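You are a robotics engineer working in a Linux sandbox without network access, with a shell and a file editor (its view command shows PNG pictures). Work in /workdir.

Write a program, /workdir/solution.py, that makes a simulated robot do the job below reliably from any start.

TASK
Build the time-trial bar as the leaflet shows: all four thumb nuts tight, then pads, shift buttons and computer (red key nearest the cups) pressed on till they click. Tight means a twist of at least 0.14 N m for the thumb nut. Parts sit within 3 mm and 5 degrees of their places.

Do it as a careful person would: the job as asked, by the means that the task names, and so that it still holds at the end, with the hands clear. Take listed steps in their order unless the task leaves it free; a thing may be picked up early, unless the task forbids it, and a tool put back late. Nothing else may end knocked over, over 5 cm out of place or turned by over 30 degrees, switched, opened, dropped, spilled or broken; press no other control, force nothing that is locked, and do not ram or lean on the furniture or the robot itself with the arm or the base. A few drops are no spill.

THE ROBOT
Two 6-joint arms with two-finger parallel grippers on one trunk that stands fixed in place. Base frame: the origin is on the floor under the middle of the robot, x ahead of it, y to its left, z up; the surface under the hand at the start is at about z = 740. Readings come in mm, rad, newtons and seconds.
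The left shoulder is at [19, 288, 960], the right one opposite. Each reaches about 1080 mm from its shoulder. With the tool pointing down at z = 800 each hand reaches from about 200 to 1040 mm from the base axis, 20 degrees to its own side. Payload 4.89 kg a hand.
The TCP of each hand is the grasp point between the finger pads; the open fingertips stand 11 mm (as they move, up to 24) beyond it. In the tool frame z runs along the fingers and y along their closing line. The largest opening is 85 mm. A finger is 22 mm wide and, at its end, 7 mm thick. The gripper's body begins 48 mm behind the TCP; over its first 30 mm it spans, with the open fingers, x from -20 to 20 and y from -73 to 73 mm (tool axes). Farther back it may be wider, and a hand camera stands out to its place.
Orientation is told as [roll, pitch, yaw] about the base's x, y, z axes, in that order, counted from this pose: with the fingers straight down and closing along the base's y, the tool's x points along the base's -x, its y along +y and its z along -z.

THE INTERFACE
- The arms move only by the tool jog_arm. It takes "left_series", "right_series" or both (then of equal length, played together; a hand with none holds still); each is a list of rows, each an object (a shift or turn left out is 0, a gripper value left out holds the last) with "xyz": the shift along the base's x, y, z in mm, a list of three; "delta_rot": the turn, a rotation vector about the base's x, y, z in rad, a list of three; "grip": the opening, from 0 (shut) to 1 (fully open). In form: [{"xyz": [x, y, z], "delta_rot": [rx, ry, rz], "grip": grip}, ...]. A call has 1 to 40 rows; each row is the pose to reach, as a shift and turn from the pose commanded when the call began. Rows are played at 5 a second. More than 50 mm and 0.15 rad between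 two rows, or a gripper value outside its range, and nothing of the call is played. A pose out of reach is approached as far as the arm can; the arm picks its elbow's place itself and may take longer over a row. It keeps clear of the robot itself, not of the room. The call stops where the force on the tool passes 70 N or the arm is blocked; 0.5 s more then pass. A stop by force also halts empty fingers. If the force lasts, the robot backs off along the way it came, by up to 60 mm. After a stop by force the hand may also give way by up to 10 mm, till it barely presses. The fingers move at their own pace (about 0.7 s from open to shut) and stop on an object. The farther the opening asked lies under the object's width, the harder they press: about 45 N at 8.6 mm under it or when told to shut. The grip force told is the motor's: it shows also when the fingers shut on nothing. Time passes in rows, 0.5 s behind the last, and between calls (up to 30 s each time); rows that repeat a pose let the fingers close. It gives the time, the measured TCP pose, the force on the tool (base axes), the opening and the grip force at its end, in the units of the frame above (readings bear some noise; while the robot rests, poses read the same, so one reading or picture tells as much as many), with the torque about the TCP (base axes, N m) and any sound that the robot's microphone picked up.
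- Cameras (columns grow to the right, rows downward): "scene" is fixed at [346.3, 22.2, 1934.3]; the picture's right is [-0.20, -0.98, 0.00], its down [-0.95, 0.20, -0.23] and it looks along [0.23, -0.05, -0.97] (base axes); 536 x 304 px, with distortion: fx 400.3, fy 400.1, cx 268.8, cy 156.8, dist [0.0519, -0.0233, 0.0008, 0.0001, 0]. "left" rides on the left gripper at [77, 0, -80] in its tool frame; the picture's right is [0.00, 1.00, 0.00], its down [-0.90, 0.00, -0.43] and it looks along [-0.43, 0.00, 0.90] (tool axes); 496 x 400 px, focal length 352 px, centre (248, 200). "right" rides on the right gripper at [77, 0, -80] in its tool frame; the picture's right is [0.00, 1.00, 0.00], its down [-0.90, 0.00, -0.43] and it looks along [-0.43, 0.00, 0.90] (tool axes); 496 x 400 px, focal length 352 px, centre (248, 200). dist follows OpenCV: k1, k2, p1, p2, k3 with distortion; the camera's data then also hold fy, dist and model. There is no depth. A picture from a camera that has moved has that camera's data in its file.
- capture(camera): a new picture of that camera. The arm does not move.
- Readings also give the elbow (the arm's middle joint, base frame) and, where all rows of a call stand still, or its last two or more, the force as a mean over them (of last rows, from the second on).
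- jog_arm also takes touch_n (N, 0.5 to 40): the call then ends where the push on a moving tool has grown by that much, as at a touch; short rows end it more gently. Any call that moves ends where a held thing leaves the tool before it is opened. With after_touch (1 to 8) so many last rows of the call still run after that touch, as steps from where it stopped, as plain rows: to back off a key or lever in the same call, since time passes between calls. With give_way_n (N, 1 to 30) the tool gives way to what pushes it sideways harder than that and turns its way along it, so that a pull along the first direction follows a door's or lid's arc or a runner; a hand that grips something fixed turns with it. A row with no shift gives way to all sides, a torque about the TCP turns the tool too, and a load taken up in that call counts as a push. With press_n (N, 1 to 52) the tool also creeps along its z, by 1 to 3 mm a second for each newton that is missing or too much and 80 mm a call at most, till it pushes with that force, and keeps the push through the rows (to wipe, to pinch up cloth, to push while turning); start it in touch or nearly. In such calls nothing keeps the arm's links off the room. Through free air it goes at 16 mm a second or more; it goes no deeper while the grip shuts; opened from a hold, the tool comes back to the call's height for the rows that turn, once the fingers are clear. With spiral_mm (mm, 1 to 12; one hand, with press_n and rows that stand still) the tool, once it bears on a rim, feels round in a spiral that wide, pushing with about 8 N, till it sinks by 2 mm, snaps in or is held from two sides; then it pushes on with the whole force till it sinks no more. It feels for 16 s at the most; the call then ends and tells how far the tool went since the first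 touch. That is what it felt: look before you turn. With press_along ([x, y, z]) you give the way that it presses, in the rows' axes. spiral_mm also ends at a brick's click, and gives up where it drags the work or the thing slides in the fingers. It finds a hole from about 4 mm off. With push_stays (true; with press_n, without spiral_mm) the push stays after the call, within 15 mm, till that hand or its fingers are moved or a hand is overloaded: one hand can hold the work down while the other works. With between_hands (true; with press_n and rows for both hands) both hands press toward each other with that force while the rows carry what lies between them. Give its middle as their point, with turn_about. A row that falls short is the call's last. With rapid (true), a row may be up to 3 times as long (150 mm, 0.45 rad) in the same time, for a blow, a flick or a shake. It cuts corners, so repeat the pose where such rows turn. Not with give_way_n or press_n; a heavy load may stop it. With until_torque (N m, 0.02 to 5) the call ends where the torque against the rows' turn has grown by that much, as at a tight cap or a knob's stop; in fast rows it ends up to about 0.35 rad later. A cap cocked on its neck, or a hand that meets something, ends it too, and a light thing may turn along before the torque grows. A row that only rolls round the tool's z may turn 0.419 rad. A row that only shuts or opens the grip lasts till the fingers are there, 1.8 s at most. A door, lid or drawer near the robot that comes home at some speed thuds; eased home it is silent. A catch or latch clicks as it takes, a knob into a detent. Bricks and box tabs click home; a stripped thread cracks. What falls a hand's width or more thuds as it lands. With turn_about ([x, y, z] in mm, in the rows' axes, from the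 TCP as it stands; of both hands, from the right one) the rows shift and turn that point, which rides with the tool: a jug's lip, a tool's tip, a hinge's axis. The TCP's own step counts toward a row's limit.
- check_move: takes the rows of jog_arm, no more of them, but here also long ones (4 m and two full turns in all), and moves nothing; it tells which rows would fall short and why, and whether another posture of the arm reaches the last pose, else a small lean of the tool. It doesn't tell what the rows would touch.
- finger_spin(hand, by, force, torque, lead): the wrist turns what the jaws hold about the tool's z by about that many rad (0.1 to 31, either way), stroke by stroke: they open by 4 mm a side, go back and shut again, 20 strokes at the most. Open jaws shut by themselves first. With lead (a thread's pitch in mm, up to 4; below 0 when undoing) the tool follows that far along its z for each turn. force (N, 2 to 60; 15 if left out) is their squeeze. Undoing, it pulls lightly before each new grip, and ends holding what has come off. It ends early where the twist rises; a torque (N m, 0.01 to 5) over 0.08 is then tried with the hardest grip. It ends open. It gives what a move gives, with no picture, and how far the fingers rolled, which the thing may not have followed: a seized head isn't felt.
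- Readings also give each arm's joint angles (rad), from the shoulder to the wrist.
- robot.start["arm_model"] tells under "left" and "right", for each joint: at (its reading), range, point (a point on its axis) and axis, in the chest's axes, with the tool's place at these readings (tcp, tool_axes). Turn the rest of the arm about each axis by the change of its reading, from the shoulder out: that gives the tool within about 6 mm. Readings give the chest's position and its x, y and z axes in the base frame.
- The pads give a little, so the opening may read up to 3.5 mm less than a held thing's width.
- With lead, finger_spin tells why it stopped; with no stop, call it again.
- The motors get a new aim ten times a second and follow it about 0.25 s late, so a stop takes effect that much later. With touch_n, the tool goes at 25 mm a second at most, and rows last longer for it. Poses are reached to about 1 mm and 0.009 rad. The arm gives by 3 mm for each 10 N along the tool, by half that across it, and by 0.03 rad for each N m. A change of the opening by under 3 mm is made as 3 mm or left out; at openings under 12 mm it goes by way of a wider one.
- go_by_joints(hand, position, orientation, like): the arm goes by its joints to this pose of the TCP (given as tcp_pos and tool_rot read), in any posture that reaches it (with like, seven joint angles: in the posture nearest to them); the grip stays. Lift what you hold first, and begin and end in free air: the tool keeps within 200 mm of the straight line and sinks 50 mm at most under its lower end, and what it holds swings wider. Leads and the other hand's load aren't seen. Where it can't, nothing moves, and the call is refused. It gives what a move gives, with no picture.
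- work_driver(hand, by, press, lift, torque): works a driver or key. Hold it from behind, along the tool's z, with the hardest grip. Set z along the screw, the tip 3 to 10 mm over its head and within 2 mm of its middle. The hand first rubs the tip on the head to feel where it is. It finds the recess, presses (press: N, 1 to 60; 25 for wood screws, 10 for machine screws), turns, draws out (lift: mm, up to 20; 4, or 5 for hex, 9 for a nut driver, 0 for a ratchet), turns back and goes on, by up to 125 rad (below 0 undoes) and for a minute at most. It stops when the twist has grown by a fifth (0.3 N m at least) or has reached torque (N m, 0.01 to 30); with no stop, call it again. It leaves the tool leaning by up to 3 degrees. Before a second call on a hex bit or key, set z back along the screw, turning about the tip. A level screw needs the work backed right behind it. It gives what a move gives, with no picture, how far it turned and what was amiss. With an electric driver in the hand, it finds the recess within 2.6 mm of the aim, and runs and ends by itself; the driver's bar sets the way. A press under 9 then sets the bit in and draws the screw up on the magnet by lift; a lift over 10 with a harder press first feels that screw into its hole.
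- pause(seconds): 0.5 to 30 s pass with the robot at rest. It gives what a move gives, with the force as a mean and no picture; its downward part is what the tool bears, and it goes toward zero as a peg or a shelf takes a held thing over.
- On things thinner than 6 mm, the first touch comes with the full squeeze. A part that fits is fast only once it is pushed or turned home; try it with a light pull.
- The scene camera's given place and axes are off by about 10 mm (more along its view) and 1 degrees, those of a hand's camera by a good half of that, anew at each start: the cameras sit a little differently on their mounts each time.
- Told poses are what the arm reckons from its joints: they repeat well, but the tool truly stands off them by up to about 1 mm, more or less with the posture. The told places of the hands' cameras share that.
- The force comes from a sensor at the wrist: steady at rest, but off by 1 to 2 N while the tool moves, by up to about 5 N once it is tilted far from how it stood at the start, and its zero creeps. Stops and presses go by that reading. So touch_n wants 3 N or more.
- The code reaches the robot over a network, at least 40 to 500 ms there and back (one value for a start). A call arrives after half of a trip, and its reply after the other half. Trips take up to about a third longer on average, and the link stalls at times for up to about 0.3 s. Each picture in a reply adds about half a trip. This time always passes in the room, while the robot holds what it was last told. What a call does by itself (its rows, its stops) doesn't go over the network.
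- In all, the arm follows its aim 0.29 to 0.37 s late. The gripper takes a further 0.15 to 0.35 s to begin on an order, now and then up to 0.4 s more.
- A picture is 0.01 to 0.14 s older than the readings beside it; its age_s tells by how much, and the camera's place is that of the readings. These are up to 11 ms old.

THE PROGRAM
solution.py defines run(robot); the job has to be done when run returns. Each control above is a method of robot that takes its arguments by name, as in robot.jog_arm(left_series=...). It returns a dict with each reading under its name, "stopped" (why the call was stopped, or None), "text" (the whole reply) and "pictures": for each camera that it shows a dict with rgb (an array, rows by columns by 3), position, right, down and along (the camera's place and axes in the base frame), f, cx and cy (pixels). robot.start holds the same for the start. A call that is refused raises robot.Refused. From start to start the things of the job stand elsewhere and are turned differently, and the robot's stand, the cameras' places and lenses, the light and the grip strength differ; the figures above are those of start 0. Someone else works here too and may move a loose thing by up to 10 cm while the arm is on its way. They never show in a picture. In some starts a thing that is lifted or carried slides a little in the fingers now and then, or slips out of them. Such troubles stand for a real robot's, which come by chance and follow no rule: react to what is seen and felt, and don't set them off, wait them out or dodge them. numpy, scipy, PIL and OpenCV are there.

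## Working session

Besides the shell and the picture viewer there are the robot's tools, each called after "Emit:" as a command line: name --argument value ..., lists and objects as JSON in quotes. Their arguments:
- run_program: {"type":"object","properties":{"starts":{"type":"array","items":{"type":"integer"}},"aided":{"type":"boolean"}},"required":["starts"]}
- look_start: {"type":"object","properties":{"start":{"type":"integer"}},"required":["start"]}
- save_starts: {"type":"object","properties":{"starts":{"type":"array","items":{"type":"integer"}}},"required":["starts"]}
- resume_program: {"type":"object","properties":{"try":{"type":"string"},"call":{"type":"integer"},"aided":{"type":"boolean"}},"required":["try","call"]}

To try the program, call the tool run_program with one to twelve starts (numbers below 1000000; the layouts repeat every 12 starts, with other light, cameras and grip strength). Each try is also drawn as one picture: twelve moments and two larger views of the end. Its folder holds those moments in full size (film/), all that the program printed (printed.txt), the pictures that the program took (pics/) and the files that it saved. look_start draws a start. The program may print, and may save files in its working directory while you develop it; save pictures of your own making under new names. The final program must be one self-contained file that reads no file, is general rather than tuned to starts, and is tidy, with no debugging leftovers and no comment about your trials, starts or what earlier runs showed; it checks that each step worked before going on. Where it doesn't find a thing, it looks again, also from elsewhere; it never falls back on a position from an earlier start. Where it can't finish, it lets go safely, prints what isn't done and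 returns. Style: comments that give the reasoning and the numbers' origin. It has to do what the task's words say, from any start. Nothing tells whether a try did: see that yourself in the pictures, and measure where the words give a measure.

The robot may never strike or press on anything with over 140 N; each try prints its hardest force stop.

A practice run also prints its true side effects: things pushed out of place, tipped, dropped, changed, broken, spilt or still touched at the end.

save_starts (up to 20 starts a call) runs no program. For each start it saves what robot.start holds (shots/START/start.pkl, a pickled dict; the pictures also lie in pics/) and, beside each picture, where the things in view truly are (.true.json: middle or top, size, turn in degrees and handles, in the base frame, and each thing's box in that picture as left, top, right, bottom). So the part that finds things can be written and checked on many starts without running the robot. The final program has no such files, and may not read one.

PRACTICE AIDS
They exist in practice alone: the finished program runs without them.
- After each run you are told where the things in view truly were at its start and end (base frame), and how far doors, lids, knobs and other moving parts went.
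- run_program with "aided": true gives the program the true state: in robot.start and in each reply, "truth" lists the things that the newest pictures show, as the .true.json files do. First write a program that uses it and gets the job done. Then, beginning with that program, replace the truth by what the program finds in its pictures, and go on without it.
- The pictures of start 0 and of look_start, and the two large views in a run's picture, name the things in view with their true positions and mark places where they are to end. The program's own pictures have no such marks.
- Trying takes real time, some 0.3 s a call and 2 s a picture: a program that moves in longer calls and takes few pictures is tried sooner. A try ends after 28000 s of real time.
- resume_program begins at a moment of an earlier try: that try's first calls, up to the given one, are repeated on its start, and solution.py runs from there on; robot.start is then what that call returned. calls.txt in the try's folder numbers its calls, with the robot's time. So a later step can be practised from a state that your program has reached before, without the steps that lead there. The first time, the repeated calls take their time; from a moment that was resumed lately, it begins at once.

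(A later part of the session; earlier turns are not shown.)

```bash
cd /workdir && cat src/i_build.py
```

```text
# ---------------------------------------------------------------------------------------------
# Building
# ---------------------------------------------------------------------------------------------

TOUCH = 6.0             # N; the force reading wanders by 2 N while the tool moves
TIGHT = 0.22            # N m; half as much again as the 0.14 asked, for the sensor's error
PITCH = 1.0             # mm; the M6 thread
RUN_DOWN = 25.0         # rad; a nut has 5.5 mm or 35 rad to go, so one that stops sooner than this is jammed
BACK_OFF = 65.0         # mm that the hand draws back from a part that it has let go
EASY_REACH = 820.0      # up to this x a hand can turn and lean every way
ATTEMPTS = 15           # for one seat, with the fetching out of other parts that comes first


@dataclasses.dataclass
class Grasp:
    arm: Arm
    hold: Hold
    held: np.ndarray        # the part's pose in the tool frame
    opening: float
    way_in: list            # waypoints from the grasp outwards, for the empty hand
    way_out: list           # the same for the hand with the part
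    room: float


def release_gap(hold):
    """Openings under 12 mm are made by way of a wider one, which may not have room."""
    return max(hold.width + 6, 14)


def plan_grasp(space, kind, where, tool, hold, winding, least=2.0):
    """The grasp with the tool at this pose, or None if hand or part would not keep clear."""
    held, with_part = inv(tool) @ where, space.plus(kind.shape, where)
    for opening in (hold.width + 14, release_gap(hold) + 1):
        hand = Load(opening)
        room = min(with_part.room([tool], hand) + 0.5, space.room([tool], hand), space.room([tool], Load(hold.width)))
        if room > least and hand.over_table(tool) > least - 1.5 and space.posture([tool]) is not None:
            way_in, load = with_part.way_out(tool, hand, backwards(tool)), Load(hold.width, kind, held)
            way_out = way_in and (space.way_out(tool, load, lifts(tool)) or winding and space.wind_out(tool, load))
            if way_out:
                return Grasp(space.arm, hold, held, opening, way_in, way_out, room)
    return None


def best_grasp(spaces, kind, where, sequel=None, seating=False, winding=False):
    """The plainest grasp, or None. sequel(arm, hold, held) gives the cost of what follows; None rules it out."""
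    options = [(3 * (rank + space.arm.balks_near(tool)) + 4 * pitch + 0.3 * abs(wrap(yaw_of(tool) - np.pi)) + (not hold.seats),
                space, tool, hold)
               for rank, space in enumerate(spaces) for tool, hold, pitch in grasps(kind, where)
               if not seating or hold.seats and pitch <= kind.lean]
    best, least = None, np.inf
    for cost, space, tool, hold in sorted(options, key=lambda option: option[0]):
        if cost >= least:
            break
        grasp = plan_grasp(space, kind, where, tool, hold, winding)
        further = None if grasp is None else sequel(space.arm, hold, grasp.held) if sequel else 0
        if further is not None:
            if winding or not sequel:
                return grasp
            cost += further + 0.4 * max(0, 8 - grasp.room) + 0.5 * (len(grasp.way_out) > 1)
            if cost < least:
                best, least = grasp, cost
    return best


def plan_drag(spaces, kind, where):
    """How the shut fingertips, set on its top, can slide a part to where there is room to pinch it.

    Returns the arm, its poses outside and just over the part, the shift and the way out; or None.
    """
    column = middle_of(kind.shape, where) + np.outer(np.arange(100, -100, -0.5), (0, 0, 1))
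    top = column[np.argmax(kind.shape.distance(apply(inv(where), column), 1.0) < 0)]
    hand, points, tools = Load(0), apply(where, kind.skin), []
    for pitch, yaw in np.radians(grid((0, 20, -20, 35, -35, 45, -45, 52, -52, 60), range(0, 360, 10))):
        axes = Rotation.from_euler("yz", (-pitch, yaw)).as_matrix() @ DOWN
        tool = pose(top - axes @ (11 * np.sign(pitch), 0, tip_reach(0)), axes)
        if spaces[0].room([tool], hand) > 3 and hand.over_table(tool) > 2:
            tools += [(space, tool) for space in spaces if space.posture([tool]) is not None]
    tools.sort(key=lambda option: option[0].arm.balks_near(option[1]))
    need = min(2.0, spaces[0].distance(points, 3) - 0.5)
    # The shortest way, and rather towards the robot.
    for length, angle in itertools.product((25, 45, 70, 110), np.radians(sorted(range(-150, 181, 30), key=abs))):
        by = -length * np.array([np.cos(angle), np.sin(angle), 0])
        if not tools or any(spaces[0].distance(points + s * by, 3) < need for s in np.linspace(0, 1, 12)):
            continue
        # The part may lag behind the fingers, so two thirds of the way have to do as well.
        if not all(best_grasp(spaces, kind, shifted(where, s * by)) for s in (0.67, 1)):
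            continue
        for space, tool in tools:
            over = shifted(tool, (0, 0, 3))
            way_in = (space.clear(tool, shifted(tool, by), hand, 3) and space.plus(kind.shape, where).room([over], hand) > 1
                      and space.way_out(over, hand, backwards(tool)))
            way_out = way_in and space.way_out(shifted(over, by), hand, [[(0, 0, 25)], *backwards(tool)])
            if way_out:
                return space.arm, way_in[-1], over, by, (way_out[-1] - shifted(over, by))[:3, 3]
    return None


class Builder(Lookout):
    def __init__(self, robot):
        super().__init__(robot)
        self.carried = None     # the part in the hand and its grasp
        self.taken = None       # that part's pose in the tool frame as it was picked up

    # ---- Choosing ----

    def seat_turn(self, arm, kind, seat, hold, held):
        """The turn of the seat at which the hand fits best, with its cost; None if there is none."""
        space = self.scene.space_with(arm, [(k, s) for k in KINDS[:KINDS.index(kind) + 1] for s in k.seats if s is not seat])
        options = []
        for turned in kind.alike(seat):
            tool = arm.stand @ turned @ inv(held)
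            # With the camera on the robot's side the studs and the holes show best.
            options.append((abs(wrap(yaw_of(tool) - np.pi)), turned, tool))
        for cost, turned, tool in sorted(options, key=lambda option: option[0]):
            over = shifted(tool, (0, 0, kind.hover - seat[2, 3]))
            # The fingers fit between pad and cup with 1 mm to spare, so no room is asked for.
            if (space.posture([over, tool, tool @ pose((0, 0, -BACK_OFF))]) is not None
                    and space.room([tool], Load(release_gap(hold))) > -1):
                return cost, turned
        return None

    def seating_grasp(self, kind, seat, spaces, where):
        def sequel(arm, hold, held):
            turn = self.seat_turn(arm, kind, seat, hold, held)
            return 2 * turn[0] if turn else None
        return best_grasp(spaces, kind, where, sequel, seating=True) if tilt_of(where) < 0.1 else None

    def spaces(self, part):
        return [self.scene.space(arm, part) for arm in self.arms_for(part.middle)]

    def shut_in(self, part, also=()):
        """Whether the bar, as built and with these seats filled too, leaves no way to pinch the part."""
        filled = [(p.kind, p.seat) for p in self.scene.parts if p.seat is not None] + list(also)
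        return best_grasp([self.scene.space_with(arm, filled) for arm in self.arms_for(part.middle)], part.kind, part.pose) is None

    def spots(self, part, near):
        """Some upright poses on free table from which the part will be easy to take, the nearest first."""
        scene, kind, arm = self.scene, part.kind, self.arms[0]
        space = scene.space(arm, part)
        low, high = scene.low + 60, np.minimum(scene.high - 60, (EASY_REACH, np.inf))
        places = grid(*(np.arange(a, b, 30) for a, b in zip(low, high)))
        # The ground round the bar is kept free, as the hand needs it.
        offset = abs(apply(inv(arm.stand), level(places, TABLE_Z))[:, :2] - (50, 0))
        places = places[np.any(offset > (170, 260), axis=1) & (offset[:, 1] < 450)]
        seat = next(s for s in kind.seats if not any(p.seat is s for p in scene.parts))
        found, tried = [], 0
        for x, y in places[norm(places - near[:2]).argsort()]:
            for yaw in np.arange(0, 2 * np.pi / kind.symmetry, np.pi / 4):
                where = flat(x, y, TABLE_Z, yaw) @ pose((-kind.shape.bounds[:, 0].mean(), 0, 0))
                points = apply(where, kind.skin)
                if np.all(points[:, :2] > low - 20) and space.distance(points, 31) > 30:
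                    tried += 1
                    spaces = [scene.space_ahead(each, part) for each in self.arms_for(where[:3, 3])]
                    if self.seating_grasp(kind, seat, spaces, where):
                        found.append(where)
            if len(found) >= ROUND / kind.symmetry + 2 or tried > 100:
                break
        return found

    def spot_for(self, arm, part, spots, hold, held):
        """The tool pose that sets the part down on the first spot where the hand fits, or None.

        A fallen part that the hand can't stand upright is turned as far as it goes, and left to topple.
        """
        kind, space = part.kind, self.scene.space(arm, part)
        hand, load = Load(release_gap(hold) + 4), Load(hold.width, kind, held)
        # How far, and about which of its own axes, the part's underside is turned from the fingers' direction.
        askew, axis = np.arccos(np.clip(-held[2, 2], -1, 1)), unit(np.cross((0, 0, -1), held[2, :3]))
        for tilt in np.unique(np.maximum(askew - np.radians((60, 48, 36, 24)), 0))[:None if part.fell else 1]:
            rest = kind.lying(Rotation.from_rotvec(tilt * axis).apply((0, 0, -1)))
            for spot in spots:
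                tools = [where @ rest @ inv(held) for where in kind.alike(spot)]
                for tool in sorted(tools, key=lambda tool: gap_between(arm.aim, tool)[1]):
                    # Fingers that have turned a fallen part over may touch down first; it then drops that little.
                    if (hand.over_table(tool) > (-7 if part.fell else 0) and space.posture([tool]) is not None
                            and min(space.room([tool], hand), space.room([tool], load)) > 8
                            and space.way_out(tool, load, [[(0, 0, 50)]])
                            and space.way_out(tool, hand, backwards(tool)[:1])):
                        return tool
        return None

    # ---- Taking and setting down ----

    def load(self):
        part, grasp = self.carried
        return Load(grasp.hold.width, part.kind, grasp.held)

    def check_hold(self):
        part, grasp = self.carried
        if not grasp.hold.fits(grasp.arm.gap):
            raise Trouble(f"the {part.kind.name} is not in the fingers as it should be")

    def reach_in(self, arm, outside, tool, opening):
        """Takes the hand to a pose in free air, then slowly on. Returns the force read in free air."""
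        if not self.go(arm, outside, Load(opening), NEAR / 2):
            raise Trouble(f"there is no way for the {arm.name} hand")
        # The arm doesn't act on the last mm of a move, so it settles from a little way off.
        arm.travel([outside @ pose((3, 3, 0), (0, 0, 0.03))] + [outside] * 3)
        if not arm.reaches([tool]):
            raise Trouble(f"the {arm.name} hand can't reach in")
        free = arm.read("force")
        if arm.play(arm.rows_through([tool], 5), touch_n=TOUCH):
            arm.relax(free)
            if gap_between(tool, arm.tool)[0] > 2.5:
                arm.travel(arm.rows_through([outside], 8))
                # One of the parts round about may have been moved.
                for part in self.scene.loose():
                    if norm(part.middle - tool[:3, 3]) < 170 + part.kind.radius:
                        self.inspect(arm, part)
                raise Trouble(f"the {arm.name} hand met something on its way in")
        return free

    def take(self, part, grasp):
        """Picks the part up. Returns False, with nothing touched, if a close look calls for a new plan."""
        arm, kind = grasp.arm, part.kind
        arm.balks.append(part.pose @ inv(grasp.held))       # till the fingers have shut on the part
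        if not self.inspect(arm, part, grasp.way_in[-1]):
            return False
        tool = part.pose @ inv(grasp.held)
        grasp = plan_grasp(self.scene.space(arm, part), kind, part.pose, tool, grasp.hold, winding=True, least=1.2)
        if grasp is None:
            return False
        note("  take", kind.name, arm.name, grasp.hold, "tilt", np.degrees(np.pi - tilt_of(tool)), "room", grasp.room, len(grasp.way_out))
        free = self.reach_in(arm, grasp.way_in[-1], tool, grasp.opening)
        arm.grip(0)
        note("  gripped", arm.gap, arm.read("grip_force"), arm.read("force") - free, inv(tool) @ arm.tool)
        if not grasp.hold.fits(arm.gap):
            arm.grip(grasp.opening)
            arm.travel(arm.rows_through(grasp.way_in, 8))
            raise Trouble(f"the fingers didn't shut on the {kind.name}")
        arm.balks.pop()
        # The fingers centre the part; along them it stays where it lay.
        offset = (inv(tool) @ arm.tool)[:3, 3] * [1, 0, 1]
        self.taken = grasp.held = shifted(grasp.held, -offset)
        self.carried, part.held = (part, grasp), True
        part.fell, part.pose = tilt_of(part.pose) > 0.1, None
        # Corners are held for a moment, or the lagging arm would cut them.
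        way = [shifted(corner, arm.aim[:3, 3] - tool[:3, 3]) for corner in grasp.way_out for _ in range(3)]
        arm.travel(arm.rows_through(way[:-2], 8))
        self.check_hold()
        return True

    def carry(self, goal):
        part, grasp = self.carried
        if not self.go(grasp.arm, goal, self.load(), NEAR / 2):
            raise Trouble(f"there is no way to carry the {part.kind.name}")
        self.check_hold()

    def measure_hold(self):
        """Looks how the part sits in the fingers, where it may have slid. Returns the view."""
        part, grasp = self.carried
        view, kind = grasp.arm.look(), part.kind
        pinch = pose(apply(self.taken, grasp.hold.centre))

        def match(slide, freedom, about, reach):
            where, matches = fit(kind.shape, view.tool @ pinch @ slide @ inv(pinch) @ self.taken, [view],
                                 freedom=freedom, reaches=(reach, 0.6 * reach, 3, 2, 2), about=about)
            return support(matches), inv(view.tool) @ where

        # One picture hardly tells the distance of a small part, but the table has fixed its height.
        firm, grasp.held = match(np.eye(4), (1.5, 1.5, 0.15, 0.01, 0.01, 0.02), pose(grasp.hold.centre), 6)
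        note("  held", firm, inv(self.taken) @ grasp.held)
        # Given more freedom, any shape matches a little better; only a clear gain tells of a slide.
        bar, best = firm + (0.15 if gap_between(self.taken, grasp.held)[0] < 2 else -0.05), 0.0
        if bar > 0.95:
            return view
        # The pads leave a part free only in their own plane.
        for x, z, pitch in grid((0, -8, 8), (0, 5, 10), (0, -0.15, 0.15, -0.35, 0.35)):
            belief, held = match(pose((x, 0, z), (0, pitch, 0)), (10, 1, 10, 0.01, 0.3, 0.015), inv(self.taken) @ pinch, 10)
            if belief > max(best, bar):
                best, grasp.held = belief, held
            if best > 0.8:
                break
        if best:
            note("  SLID", best, inv(pinch) @ grasp.held @ inv(self.taken) @ pinch)
            keep(view, [(kind.shape, view.tool @ grasp.held)], "slid")
        if max(best, firm) < 0.5:
            grasp.held = self.taken
            raise Trouble(f"the {kind.name} can't be made out in the fingers")
        slide, self.taken = gap_between(self.taken, grasp.held)[0], grasp.held
        if kind.symmetry == ROUND and slide > 2:
            raise Trouble(f"the {kind.name} has slid in the fingers")
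        return view

    def let_go(self, free):
        """Opens the fingers just enough and draws them back. Returns the part and its pose."""
        part, grasp = self.carried
        arm = grasp.arm
        arm.relax(free)
        where = arm.tool @ grasp.held
        arm.grip(max(arm.gap, release_gap(grasp.hold)))
        self.carried, part.held = None, False
        return part, where

    def draw_back(self, arm):
        arm.travel(arm.rows_through([arm.aim @ pose((0, 0, -25))], 8) + [arm.aim @ pose((0, 0, -BACK_OFF))])

    def set_down(self, spots):
        part, grasp = self.carried
        arm = grasp.arm
        tool = self.spot_for(arm, part, spots, grasp.hold, grasp.held)
        if tool is None:
            raise Trouble(f"there is no free spot for the {part.kind.name}")
        self.carry(shifted(tool, (0, 0, 50)))
        free = arm.read("force")
        arm.play([shifted(tool, (0, 0, z)) for z in (*range(45, 9, -5), *np.arange(8, -15, -1.5))], touch_n=4)
        self.check_hold()
        part, where = self.let_go(free)
        note("  set down", where)
        if part.fell:
            part.lose(where[:3, 3])
        else:
            part.pose = flat(*where[:2, 3], TABLE_Z, yaw_of(where))
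        self.draw_back(arm)

    def set_aside(self, part, winding=False):
        """Moves a part to where it is easy to take. Returns False if no hand can get at it."""
        spots = self.spots(part, part.middle)

        def tilt_left(arm, hold, held):
            tool = self.spot_for(arm, part, spots, hold, held)
            return None if tool is None else 15 * tilt_of(tool @ held)

        grasp = best_grasp(self.spaces(part), part.kind, part.pose, tilt_left, winding=winding)
        note("set aside", part.kind.name, part.pose, len(spots), grasp is not None)
        if grasp and self.take(part, grasp):
            self.set_down(spots)
        return grasp is not None

    def drag(self, part):
        """Slides a part out of a corner. Returns False if no fingertip can get at it."""
        plan = plan_drag(self.spaces(part), part.kind, part.pose)
        note("drag", part.kind.name, part.pose, plan and (plan[0].name, plan[2], plan[3]))
        if plan is None:
            return False
        (arm, outside, over, by, back), before = plan, part.pose
        arm.balks.append(over)      # if the part is still there next time, this way was no good
        if self.inspect(arm, part, outside):
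            outside, over = (shifted(tool, (part.pose - before)[:3, 3]) for tool in (outside, over))
            free = self.reach_in(arm, outside, over, 0)
            arm.play([shifted(over, (0, 0, -z)) for z in range(1, 8)], touch_n=4)
            arm.play([arm.aim] * 4 + arm.rows_through([shifted(arm.aim, by)], 3), press_n=8, press_along=[0, 0, -1])
            note("  dragged", inv(shifted(over, by)) @ arm.tool, arm.read("force") - free, arm.reading["stopped"])
            part.pose = shifted(part.pose, by)
            arm.travel(arm.rows_through([shifted(over, by), shifted(over, by + back)], 6))
        return True

    def work_free(self, part):
        """Does one thing towards making a part easy to take. Returns False if there is none."""
        if self.set_aside(part) or self.shut_in(part) and (self.set_aside(part, winding=True) or self.drag(part)):
            return True
        skin = apply(part.pose, part.kind.skin)
        gaps = {other: Obstacles([(other.kind.shape, other.pose)]).distance(skin, 90)
                for other in self.scene.loose() if other is not part}
        return any(self.set_aside(other) for other in sorted(gaps, key=gaps.get) if gaps[other] < 90) or self.drag(part)

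    # ---- Mounting ----

    def line_up(self, seat, turned):
        """Brings the part 3 mm over its entry, by pictures that show it together with the stand."""
        part, grasp = self.carried
        arm, kind, stand = grasp.arm, part.kind, grasp.arm.stand
        over, planned = at_height(turned, kind.entry + 3), grasp.held
        for look in range(4):
            view = self.measure_hold()
            others = [(kind.shape, view.tool @ grasp.held)] + self.scene.built(arm)[1:]
            stand = fit(STAND, arm.stand, [view], others, freedom=(1, 1, 0.5, 0.002, 0.002, 0.003), reaches=(4, 2, 1.5))[0]
            off = inv(stand @ over) @ view.tool @ grasp.held
            note("  line up", off, "stand", inv(arm.stand @ over) @ stand @ over)
            keep(view, [(kind.shape, view.tool @ grasp.held), (STAND, stand)], "lineup")
            if not close(planned, grasp.held, 3, 0.06) and self.seat_turn(arm, kind, seat, grasp.hold, grasp.held) is None:
                raise Trouble(f"the {kind.name} has slid too far in the fingers")
            if look and norm(off[:2, 3]) < 0.4 and close(np.eye(4), off, 1.5, 0.02):
                break
            arm.exactly(stand @ over @ inv(grasp.held))
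        return stand

    def height(self, stand):
        """How high the underside of the held part is on the stand."""
        grasp = self.carried[1]
        return (inv(stand) @ grasp.arm.tool @ grasp.held)[2, 3]

    def lower(self, stand, seat):
        """Lowers the part till it bears, feeling for the way in if it catches. Returns whether it is in."""
        part, grasp = self.carried
        arm, kind = grasp.arm, part.kind
        start, height = arm.aim, self.height(stand)
        # Slowly where it may meet something, as a stop takes 0.3 s.
        levels = [*np.arange(height - 1.3, kind.entry - 3, -1.3), *np.arange(kind.entry - 3, seat[2, 3] + 3, -4)]
        levels += [*np.arange(min(seat[2, 3] + 3, levels[-1] - 1.3), seat[2, 3] - 5, -1.3)]
        arm.play([shifted(start, (0, 0, z - height)) for z in levels], touch_n=TOUCH)
        self.check_hold()
        note("  lowered", self.height(stand) - seat[2, 3], arm.read("force"), arm.heard)
        if self.height(stand) > seat[2, 3] + kind.proud or kind.fastening == "screw":
            arm.play([arm.aim] * 3, press_n=12, spiral_mm=3, press_along=[0, 0, -1])
            self.check_hold()
            note("  felt", self.height(stand) - seat[2, 3], arm.read("force"), arm.reading["stopped"], arm.heard)
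        return self.height(stand) <= seat[2, 3] + kind.proud

    def spin(self, arm, way, torque):
        """Spins the nut between the fingers down (way 1) or up (-1). Returns why that ended, and how far it went."""
        rolled = 0.0
        for _ in range(5):
            reading = arm.call("finger_spin", hand=arm.name, by=31 * way, lead=PITCH * way, torque=torque)
            rolled += abs(reading["fingers rolled"])
            note("  spin", rolled, arm.tool[2, 3] - TABLE_Z, reading["stopped"], arm.heard)
            if reading["stopped"]:
                break
        return reading["stopped"] or "", rolled

    def screw_tight(self, arm):
        """Returns whether the nut came tight at the end of its thread. If not, it is in the fingers again."""
        why, rolled = self.spin(arm, 1, TIGHT)
        if "twist" in why and rolled > RUN_DOWN:
            return True
        self.spin(arm, -1, 3 * TIGHT)
        arm.grip(0)
        self.check_hold()
        return False

    def press_till_click(self, arm):
        """Push fits take up to 45 N; no more is used than this one needs."""
        def clicked():
            return "click" in arm.heard or "snap" in arm.heard

        for force in range(12, 53, 8):
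            if not clicked():
                arm.play([arm.aim] * 6, press_n=force, press_along=[0, 0, -1])
                note("  press", force, self.height(arm.stand), arm.read("force"), arm.heard)
        return clicked()

    def fasten(self, free):
        part, grasp = self.carried
        if part.kind.fastening == "screw":
            grasp.arm.relax(free)
            return self.screw_tight(grasp.arm)
        return part.kind.fastening == "stack" or self.press_till_click(grasp.arm)

    def sits(self, arm, part):
        """Whether a part shows on its seat, from where the hand is or else from two other sides."""
        kind, where, views = part.kind, arm.stand @ part.seat, []
        for _ in range(3):
            views += self.look_at([arm], kind.shape, where, part, 200, views) if views else [arm.look()]
            belief, fitted = examine(kind.shape, where, views[-1:], self.scene.built(arm, part), (2, 2, 2, 0.02, 0.02, 0.03))
            note("  seated", belief, inv(where) @ fitted)
            keep(views[-1], [(kind.shape, fitted)], "seated")
            if belief > 0.25:
                return True
        return False

    def put_on(self, seat, turned):
        part, grasp = self.carried
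        arm, kind = grasp.arm, part.kind
        self.carry(arm.stand @ at_height(turned, kind.hover) @ inv(grasp.held))
        for _ in range(3):
            stand = self.line_up(seat, turned)
            free, arm.heard = arm.read("force"), ""
            if self.lower(stand, turned) and self.fasten(free):
                break
            arm.relax(free)
            arm.travel(arm.rows_through([shifted(arm.aim, (0, 0, kind.entry + 8 - self.height(stand)))], 5))
        else:
            raise Trouble(f"the {kind.name} doesn't go home on its seat")
        note("  let go", inv(stand @ turned) @ arm.tool @ grasp.held)
        self.let_go(free)
        self.draw_back(arm)
        part.seat = seat
        if not self.sits(arm, part):
            part.seat, part.fell = None, True
            part.lose(arm.tool[:3, 3])
            raise Trouble(f"the {kind.name} doesn't show on its seat")

    def lift_clear(self, arm):
        """Takes the hand straight out and up, as a part that it has let fall may lie anywhere close by."""
        space, load = self.scene.space(arm), self.load() if self.carried else Load(arm.gap)
        way = space.way_out(arm.aim, load, [[(0, 0, 0)]] + (lifts if self.carried else backwards)(arm.aim))
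        top = way and space.rise(way[-1], load, OVERHEAD)
        if way and not close(arm.aim, top, 1, 0.01) and arm.reaches([*way, top]):
            arm.travel(arm.rows_through([*way, way[-1], top], 15))

    def recover(self):
        """Gets the hand free and empty after something went wrong."""
        arm = self.busy
        if self.carried:
            part, grasp = self.carried
            arm.grip(0)
            part.fell |= not grasp.hold.fits(arm.gap)
            grasp.hold = grasp.hold._replace(width=arm.gap)
            if arm.gap < SHUT:
                note("  DROPPED", part.kind.name, inv(arm.stand) @ arm.tool)
                part.lose(arm.tool[:3, 3])
                self.carried = None
        if arm:
            self.lift_clear(arm)
        if self.carried:
            self.set_down(self.spots(self.carried[0], arm.tool[:3, 3]))

    def mount(self, kind, seat):
        """One try at filling a seat, or at what has to be done first. Returns whether it is filled."""
        scene = self.scene
        for part in scene.missing():
            needed = part.kind is kind and not scene.loose(kind) and part.searches < 3
            if part.pose is None and (part.last is not None or needed):
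                self.hunt(part)
        if not scene.loose(kind):
            raise Trouble(f"no {kind.name} is to be found")
        place = apply(self.arms[0].stand, seat[:3, 3] * [1, 5, 1])
        parts = sorted(scene.loose(kind), key=lambda part: norm(part.middle - place))
        options = ((part, self.seating_grasp(kind, seat, self.spaces(part), part.pose)) for part in parts)
        part, grasp = next((option for option in options if option[1]), (parts[0], None))
        # What this step would shut in is fetched out while that can still be done.
        if any(self.shut_in(other, [(kind, seat)]) and self.work_free(other) for other in scene.loose() if other is not part):
            return False
        if grasp:
            turned = self.seat_turn(grasp.arm, kind, seat, grasp.hold, grasp.held)[1]
            if self.take(part, grasp):
                self.put_on(seat, turned)
        elif not any(self.work_free(each) for each in parts):
            # What is in the way may have been moved since it was seen.
            for part in parts:
                self.inspect(self.arms_for(part.middle)[0], part)
            raise Trouble(f"no hand can get at the {kind.name}")
        return part.seat is seat

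    def fill(self, kind, seat):
        for _ in range(ATTEMPTS):
            try:
                self.recover()
                if self.mount(kind, seat):
                    return
            except Trouble as trouble:
                print(f"Trying again: {trouble}.")
                note("  TROUBLE", trouble, self.busy and (self.busy.tool, self.busy.gap, self.busy.read("force")))
        raise Trouble(f"the {kind.name} could not be mounted")

    def build(self):
        self.survey()
        for kind in KINDS:
            for seat in kind.seats:
                if not any(part.seat is seat for part in self.scene.parts):
                    note("STEP", kind.name, seat[:3, 3])
                    checkpoint(self)
                    self.fill(kind, seat)

    def put_down_here(self):
        """The last resort for a part in the hand: straight down till it bears."""
        if self.carried:
            free = self.busy.read("force")
            self.busy.play(self.busy.rows_through([at_height(self.busy.aim, TABLE_Z)], 4), touch_n=4)
            self.let_go(free)
            self.draw_back(self.busy)

    def withdraw(self):
        if self.busy:
            self.park(self.busy)


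def run(robot):
    builder = Builder(robot)
    for stage in (builder.build, builder.recover, builder.put_down_here, builder.withdraw):
        try:
            stage()
        except Trouble as trouble:
            print(f"Given up: {trouble}.")
    left = [part.kind.name for part in builder.scene.parts if part.seat is None]
    print(f"Not mounted: {', '.join(left)}." if left else "The bar is built.")
```

```bash
cd /workdir && cat src/c_vision.py src/d_arm.py
```

```text
# ---------------------------------------------------------------------------------------------
# Seeing: shapes are fitted to the edges in pictures
# ---------------------------------------------------------------------------------------------

# Hue and its tolerance in degrees; brightness against the table's. Gloss and shade shift both a lot.
HUES = {"red": (0, 9), "orange": (20, 9), "yellow": (46, 11), "blue": (214, 14)}
GREYS = {"black": (0, 0.5), "dark": (0.35, 0.92), "silver": (0.3, 9), "white": (1.0, 9)}


def ramp(value, zero, one):
    return np.clip((value - zero) / (one - zero), 0, 1)


def grey_levels(change, light):
    """A small change of light in the picture's own levels, so that dark edges count as they do for the eye."""
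    return 116 * change / (np.maximum(light.mean(-1), 0) + 0.003) ** 0.55


def to_bytes(image):
    """Values from 0 to 1 as bytes, which take a quarter of the memory."""
    return (255 * image + 0.5).astype(np.uint8)


@functools.cache
def fingers(gap):
    return Body(finger_solids(gap))


class Sight:
    """What a hand camera has in view from one tool pose. It follows the arm's latest calibration."""

    def __init__(self, arm, tool, gap):
        self.arm, self.gap = arm, gap
        self.told = shifted(tool, -arm.offset)
        self.focal = arm.lens["f"]
        self.centre = np.array([arm.lens["cx"], arm.lens["cy"]]) - 0.5
        self.size = np.array(np.shape(arm.lens["rgb"])[1::-1])

    @property
    def tool(self):
        return shifted(self.told, self.arm.offset)

    @property
    def fingers(self):
        return fingers(round(self.gap)), self.tool

    @property
    def camera(self):
        return self.tool @ CAMERA_MOUNT @ self.arm.camera_error

    def project(self, points):
        """Pixels of points in the base frame; far off the picture for points behind the camera."""
        q = apply(inv(self.camera), points)
        return self.focal * q[..., :2] / np.maximum(q[..., 2:], 1e-2) + self.centre

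    def shows(self, points, others=(), grow=1.0):
        """Which points lie in the picture, hidden neither by the fingers nor by the other things."""
        pixels = self.project(points)
        seen = np.all((pixels > 3) & (pixels < self.size - 4), axis=1)
        for shape, where in (self.fingers, *others):
            if seen.any():
                back = inv(where)
                seen[seen] = ~shape.hides(apply(back, points[seen]), apply(back, self.camera[:3, 3]), grow)
        return seen

    def share(self, shape, where, others):
        """How much of the shape is in the picture and not hidden by other things."""
        return self.shows(apply(where, shape.points[::1 + len(shape.points) // 40]), others).mean()


class View(Sight):
    """One picture of a hand camera."""

    def __init__(self, picture, arm):
        axes = Rotation.from_matrix(np.array([picture["right"], picture["down"], picture["along"]]).T)
        super().__init__(arm, pose(picture["position"] + arm.offset, axes.as_matrix()) @ inv(CAMERA_MOUNT), arm.gap)
        self.rgb = np.asarray(picture["rgb"])
        # Blur acts on light, not on stored values: only in linear light does an edge keep its place.
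        self.light = cv2.GaussianBlur((self.rgb.astype(np.float32) / 255) ** 2.2, (0, 0), 0.6)
        # Most of a picture is smooth, so its median contrast is the grain; edges are judged against that.
        rows = self.light[::4]
        self.grain = max(1.0, np.median(grey_levels(norm(rows[:, 2:] - rows[:, :-2]) / 2, rows[:, 1:-1])))
        self.tints = {}

    def clear_of(self, things):
        """A mask of the pixels that show neither the fingers nor any of these things."""
        mask = np.ones(self.rgb.shape[:2], np.uint8)
        for shape, where in (self.fingers, *things):
            to_camera = inv(self.camera) @ where
            for solid in shape.solids:
                q = apply(to_camera, solid.corners)
                if (q[:, 2] > 5).any():
                    pixels = self.focal * q[:, :2] / np.maximum(q[:, 2:], 5) + self.centre
                    cv2.fillConvexPoly(mask, cv2.convexHull(pixels.round().astype(np.int32)), 0)
        return cv2.erode(mask, np.ones((7, 7)), borderValue=0)

    def tone(self):
        """The picture with the grey of the table, which fills most of it, scaled to 1."""
        image = self.light ** (1 / 2.2)
        pixels = image[160::2, ::2].reshape(-1, 3)      # below the fingers
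        value = pixels.mean(1)
        return image / np.maximum(np.median(pixels[value >= 0.6 * np.percentile(value, 80)], axis=0), 0.05)

    def tint(self, colour):
        """How well each pixel has this colour, from 0 to 1."""
        if colour not in self.tints:
            hue, saturation, value = cv2.split(cv2.cvtColor(self.tone, cv2.COLOR_RGB2HSV))
            if colour in HUES:
                middle, half_width = HUES[colour]
                off = abs((hue - middle + 180) % 360 - 180)
                tint = ramp(off, half_width + 6, half_width) * ramp(saturation, 0.2, 0.35) * ramp(value, 0.1, 0.2)
            elif colour in GREYS:
                low, high = GREYS[colour]
                tint = ramp(value, low - 0.12, low) * ramp(value, high + 0.12, high) * ramp(saturation * value, 0.25, 0.15)
            else:
                tint = self.bare()
            self.tints[colour] = to_bytes(tint)
        return self.tints[colour] / np.float32(255)

    def bare(self):
        """A mask of the pixels that show bare table: wide smooth patches of its grey, and shade."""
        image = cv2.GaussianBlur(np.log(self.tone + 0.15), (0, 0), 1.0)
        slope = sum(cv2.Sobel(image, -1, *order, scale=1 / 8) ** 2 for order in ((0, 1), (1, 0))).mean(2) ** 0.5
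        value = self.tone.mean(2)
        smooth = (slope < 0.025) & (value > 0.3) & (np.ptp(self.tone, axis=2) < 0.2)
        labels, count = ndimage.label(ndimage.binary_erosion(smooth, border_value=1))
        wide = (np.bincount(labels.ravel()) > 500) & (ndimage.mean(value, labels, np.arange(count + 1)) < 1.19)
        return ndimage.binary_dilation((labels > 0) & (wide[labels] | (value < 0.8)), iterations=2)

    def sample(self, image, pixels):
        pixels = np.clip(pixels, -5, 5000).astype(np.float32)
        return cv2.remap(image, pixels[..., 0], pixels[..., 1], cv2.INTER_CUBIC, borderMode=cv2.BORDER_REPLICATE)


class EdgeMatch:
    """A shape's visible edge points in one view, each with the picture's edge next to it."""

    def __init__(self, view, shape, where, others, reach):
        self.view = view
        index, outline = shape.edges_seen(apply(inv(where), view.camera[:3, 3]))
        seen = view.shows(apply(where, shape.points[index]), others)
        index, self.outline = index[seen], outline[seen]
        self.points, self.is_mark = shape.points[index], shape.is_mark[index]
        self.count = len(index)
        if not self.count:
            return
        pixels = view.project(apply(where, self.points))
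        step = view.project(apply(where, self.points + 0.1 * shape.tangents[index])) - pixels
        self.normals = unit(step[:, ::-1] * [-1, 1])
        self.length = 10 * norm(step) * shape.lengths[index]                # in pixels
        self.tolerance = np.maximum(1.3, shape.tolerance * view.focal / norm(apply(where, self.points) - view.camera[:3, 3]))
        offsets = np.arange(-reach - 1.5, reach + 1.51, 0.5)
        # Three profiles side by side even out the grain.
        aside = unit(step) * np.clip(self.length / 3, 0.7, 1.5)[:, None]
        profile = sum(view.sample(view.light, (pixels + k * aside)[:, None] + offsets[:, None] * self.normals[:, None])
                      for k in (-1, 0, 1)) / 3
        rise = profile[:, 2:] - profile[:, :-2]
        slope, offsets = norm(rise), offsets[2:-2]
        contrast = grey_levels(slope, profile[:, 1:-1])[:, 1:-1] / view.grain
        peaks = (slope[:, 1:-1] >= slope[:, 2:]) & (slope[:, 1:-1] > slope[:, :-2])
        merit = peaks * np.minimum(contrast, 20) * np.exp(-0.7 * (offsets / reach) ** 2)
        rows, k = np.arange(self.count), merit.argmax(1)
        a, b, c = (slope[rows, k + i] for i in range(3))
        self.offset = offsets[k] + np.clip(0.25 * (a - c) / np.minimum(a - 2 * b + c, -1e-9), -0.25, 0.25)
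        self.found = pixels + self.offset[:, None] * self.normals
        # Grain alone makes peaks of up to three times its median.
        self.strength = ramp(contrast[rows, k], 2.5, 7) * peaks[rows, k]
        self.polarity = np.sign(rise[rows, k + 1].sum(1))

    def linearised(self, where, about):
        """Misses along the normals, and their change with a small move of the shape and of the camera."""
        to_camera = inv(self.view.camera) @ where
        q = apply(to_camera, self.points)
        miss = np.einsum("ij,ij->i", self.view.project(apply(where, self.points)) - self.found, self.normals)
        by_q = np.c_[self.normals, -np.einsum("ij,ij->i", self.normals, q[:, :2]) / q[:, 2]]
        by_q *= self.view.focal / q[:, 2:]
        by_point = by_q @ (to_camera @ about)[:3, :3]
        return miss, np.c_[by_point, np.cross(apply(inv(about), self.points), by_point)], -np.c_[by_q, np.cross(q, by_q)]


# How far a pose on the table may differ from its guess, along and about x, y, z (mm, rad).
ON_TABLE = (30, 30, 0.7, 0.003, 0.003, 0.5)
LEANING = (30, 30, 15, 0.4, 0.4, 0.5)
VIEW_NOISE = 0.5        # px: the told pose of each single view is off by about that
EDGE_NOISE = 1.0        # px for 3 px of edge; above their scatter, since neighbours err together


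def fit(shape, guess, views, others=(), freedom=ON_TABLE, reaches=(6, 3, 2, 1.5), about=np.eye(4), calibrate=False):
    """The pose near the guess at which the shape's edges lie best on those of the pictures.

    The freedom counts along and about the axes of about, a pose in the shape's frame.
    With calibrate, the error of the camera's mount is solved for too. Returns the pose and the
    edge matches of the last round.
    """
    where, matches = guess, []
    for reach in reaches:
        matches = [m for m in (EdgeMatch(v, shape, where, others, reach) for v in views) if m.count]
        if not matches:
            break
        # Unknowns: pose (6), camera mount (6), a shift of all edges to their dark side, a shift per view.
        blocks = []
        for i, m in enumerate(matches):
            miss, by_pose, by_camera = m.linearised(where, about)
            by_view = np.zeros((m.count, 2 * len(matches)))
            by_view[:, 2 * i:2 * i + 2] = m.normals
            weight = m.strength * np.minimum(m.length / 3, 1.5) / EDGE_NOISE ** 2
            blocks.append(np.c_[miss, weight, by_pose, by_camera, m.polarity, by_view])
        table = np.vstack(blocks)
        miss, weight, jacobian = table[:, 0], table[:, 1], table[:, 2:]
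        spread = np.r_[freedom, np.array([10, 10, 10, 0.02, 0.02, 0.02]) * (1 if calibrate else 1e-6), 0.3,
                       np.full(2 * len(matches), VIEW_NOISE / 4 if len(matches) > 1 else 1e-4)]
        so_far = inv(guess @ about) @ where @ about
        drift = np.zeros(len(spread))
        drift[:6] = np.r_[so_far[:3, 3], turn_between(np.eye(4), so_far)]
        x = np.zeros(len(spread))
        for _ in range(6):
            w = weight / (1 + ((miss + jacobian @ x) / (reach / 3)) ** 2)
            x = -np.linalg.solve(jacobian.T @ (jacobian * w[:, None]) + np.diag(spread ** -2.0),
                                 jacobian.T @ (w * miss) + drift / spread ** 2)
        where = squared(where @ about @ pose(x[:3], x[3:6]) @ inv(about))
        if calibrate:
            views[0].arm.camera_error = views[0].arm.camera_error @ pose(x[6:9], x[9:12])
    return where, matches


def support(matches):
    """The share of the visible outline and marks that has an edge of the picture on it."""
    hit = total = 0.0
    for m in matches:
        length = m.length * (m.outline | m.is_mark)
        hit += (length * m.strength * (abs(m.offset) < m.tolerance)).sum()
        total += length.sum()
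    return hit / max(total, 20.0)


# ---------------------------------------------------------------------------------------------
# One arm: its reach, its moves, its camera
# ---------------------------------------------------------------------------------------------

ROW_MM, ROW_RAD = 46.0, 0.135       # a little under what one row may take


class Trouble(Exception):
    """A step did not work out; the caller may look again and retry."""


class Arm:
    def __init__(self, robot, name):
        self.robot, self.name = robot, name
        self.side = 1 if name == "left" else -1
        self.reading = robot.start
        self.lens = robot.start["pictures"][name]
        self.heard = ""
        self.camera_error = np.eye(4)       # true camera pose in the frame of the told one
        self.offset = np.zeros(3)           # brings the places that this arm tells into line with the other's
        self.tcp_bias = np.zeros(3)         # the TCP as the camera's pose implies it, less the told TCP
        self.stand = None                   # the stand's pose as this arm sees it
        self.latest = None                  # the picture taken since the last move, if any
        self.aim = self.tool                # the commanded pose, which rows count from
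        self.random = np.random.default_rng(0)
        self.balks = []                     # tool poses that it failed to get to or to grip at
        model = robot.start["arm_model"][name]
        self.turning = [i for i, axis in enumerate(model["axis"]) if norm(axis) > 0.5]
        chest = pose(robot.start["chest position"], np.array(robot.start["chest axes"]).T)
        self.zero = np.array(model["at"])[self.turning]
        # The model is good to 6 mm only, so the joints keep short of their ends, and the elbow
        # and the wrist well short of straight, where the arm would have to turn fast.
        self.limits = np.array(model["range"])[self.turning] + (0.12, -0.12)
        self.limits[2, 0], self.limits[4] = 0.35, (0.35, np.pi - 0.35)
        # Leaning back or folded any farther, the arm comes near the trunk or its own shoulder.
        self.limits[1, 0], self.limits[2, 1] = -0.7, 2.6
        self.pivots = apply(chest, np.array(model["point"])[self.turning])
        self.axes = unit(np.array(model["axis"])[self.turning]) @ chest[:3, :3].T
        self.home = chest @ pose(model["tcp"], Rotation.from_matrix(np.array(model["tool_axes"]).T).as_matrix())

    def read(self, key):
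        return np.array(self.reading[f"{self.name}_{key}"], float)

    @property
    def tool(self):
        """The measured pose of the TCP, in the frame that this arm's pictures are told in."""
        if self.latest is not None:
            return self.latest.tool
        axes = Rotation.from_euler("xyz", self.read("tool_rot")).as_matrix() @ DOWN
        return pose(self.read("tcp_pos") + self.tcp_bias, axes)

    @property
    def gap(self):
        return float(np.clip(self.read("finger_gap"), 0, FULL_GAP))

    @property
    def joints(self):
        return self.read("joint angles")[self.turning]

    def forward(self, joints):
        """The tool's pose, and a point on and the direction of each joint's axis."""
        turns = Rotation.from_rotvec(self.axes * (joints - self.zero)[:, None]).as_matrix()
        turn, shift, pivots, axes = np.eye(3), np.zeros(3), [], []
        for own, pivot, axis in zip(turns, self.pivots, self.axes):
            pivots.append(turn @ pivot + shift)
            axes.append(turn @ axis)
            turn = turn @ own
            shift = pivots[-1] - turn @ pivot
        return pose(shift, turn) @ self.home, np.array(pivots), np.array(axes)

    def solve(self, target, near=None):
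        """Joint angles for a tool pose, or None if it is out of reach.

        With near, the wrist roll stays continuous with those angles; else it is the least roll.
        """
        joints = (self.zero if near is None else near).copy()
        for _ in range(25):
            tool, pivots, axes = self.forward(joints)
            # The first five joints place the TCP and aim the fingers; the last one only rolls.
            miss = np.r_[target[:3, 3] - tool[:3, 3], 300 * (target[:3, 2] - tool[:3, 2])]
            if norm(miss) < 0.3:
                break
            jacobian = np.c_[np.cross(axes, tool[:3, 3] - pivots), 300 * np.cross(axes, tool[:3, 2])][:5].T
            step = np.linalg.solve(jacobian.T @ jacobian + 30 * np.eye(5), jacobian.T @ miss)
            joints[:5] += step * min(1, 0.5 / abs(step).max())
            joints[2] = max(joints[2], 0.2)
        else:
            return None
        joints[5] += turn_between(tool, target) @ axes[5]
        if near is None:
            joints[5] = wrap(joints[5])
        return joints

    def balks_near(self, tool):
        return sum(close(tool, balk, 10, 0.15) for balk in self.balks)

    def body(self):
        """The forearm and hand where they are now, with the room that the robot keeps between its arms."""
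        line = [*self.forward(self.joints)[1][2:], self.tool[:3, 3]]
        cube = 85 * grid((-1, 1), (-1, 1), (-1, 1))
        return Body([np.r_[a + cube, b + cube] for a, b in zip(line, line[1:])]), np.eye(4)

    def call(self, control, **arguments):
        try:
            self.reading = getattr(self.robot, control)(**arguments)
        except self.robot.Refused as refusal:
            raise Trouble(f"{control} was refused: {refusal}") from refusal
        self.heard += str(self.reading.get("heard") or "")
        self.latest = None
        self.aim = self.tool
        return self.reading

    def jog(self, rows, **options):
        return self.call("jog_arm", **{f"{self.name}_series": rows}, **options)["stopped"]

    def as_rows(self, poses):
        """Poses as rows. A turn goes on past half a circle, as it would else be read the other way round."""
        rows, turn = [], np.zeros(3)
        for p in poses:
            short = turn_between(self.aim, p)
            turn = min(short, short - 2 * np.pi * unit(short), key=lambda way: norm(way - turn))
            rows.append({"xyz": (p[:3, 3] - self.aim[:3, 3]).tolist(), "delta_rot": turn.tolist()})
        return rows

    def reaches(self, poses):
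        """Whether the robot, which keeps clear of itself, can follow these poses."""
        some = poses[::-1][::1 + len(poses) // 40][::-1]
        try:
            verdict = self.robot.check_move(**{f"{self.name}_series": self.as_rows(some)})["text"]
        except self.robot.Refused:
            return False
        if "fall short" in verdict: note("  UNREACHABLE", poses[-1], verdict[30:])
        return "fall short" not in verdict

    def play(self, poses, **options):
        """Plays poses as rows. Returns why it stopped, or None."""
        for first in range(0, len(poses), 40):
            start, part = self.aim, poses[first:first + 40]
            if self.jog(self.as_rows(part), **options):
                break
            if first + 40 < len(poses) and not close(part[-1], self.tool, 4, 0.03):
                return "it fell short"
            # The tool stops a few tenths of a mm off its aim, by chance. Taking each reading for
            # the aim would add up two such errors; a third of it only mends a lasting offset.
            if close(part[-1], self.tool, 2.5, 0.03) and "press_n" not in options:
                self.aim = blend(part[-1], self.tool, 0.33 if gap_between(start, part[-1])[0] > 1 else 0)
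        return self.reading["stopped"]

    def rows_through(self, waypoints, step=ROW_MM):
        return [row for a, b in zip([self.aim, *waypoints], waypoints)
                for row in steps(a, b, step, min(step / 200, ROW_RAD))]

    def travel(self, rows):
        """Plays rows that should meet nothing. Where they do, the hand goes a little way back as it came."""
        way = [self.aim, *rows]
        stopped = self.play(rows) or ("it fell short" if gap_between(rows[-1], self.tool)[0] > 8 else None)
        if stopped:
            if "left the tool" not in stopped:
                reached = np.argmin([np.dot(gap_between(row, self.tool), (1, 300)) for row in way])
                self.play(self.rows_through(way[reached::-1][:4], 20))
            raise Trouble(f"the {self.name} arm was stopped: {stopped}")

    def exactly(self, target):
        """Goes to a pose close by, to 0.3 mm across.

        The arm doesn't act on steps under about 1 mm and ends each move off by chance. So it
        comes in from a little way off, again if need be.
        """
        for _ in range(5):
            self.travel(self.rows_through([shifted(target, (2.5, 2.5, 2.5)) @ pose(turn=(0.02, 0.02, 0.02)), target]))
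            if norm((self.tool - target)[:2, 3]) < 0.3 and gap_between(target, self.tool)[1] < 0.006:
                break

    def grip(self, gap):
        aim = self.aim
        self.jog([{"grip": float(np.clip(gap / FULL_GAP, 0, 1))}])
        if close(aim, self.tool, 2.5, 0.03):
            self.aim = aim

    def relax(self, free):
        """Gives way till the force is as in free air. The arm yields by up to 0.3 mm a newton."""
        for _ in range(4):
            push = self.read("force") - free
            if norm(push) < 4:
                break
            self.play(self.rows_through([shifted(self.aim, 0.25 * push)], 5))

    def realign(self, by):
        self.offset, self.tcp_bias = self.offset + by, self.tcp_bias + by
        self.aim, self.stand = shifted(self.aim, by), shifted(self.stand, by)

    def look(self):
        self.latest = View(self.robot.capture(camera=self.name)["pictures"][self.name], self)
        bias = self.latest.tool[:3, 3] - self.read("tcp_pos")
        self.aim, self.tcp_bias = shifted(self.aim, bias - self.tcp_bias), bias
        return self.latest
```

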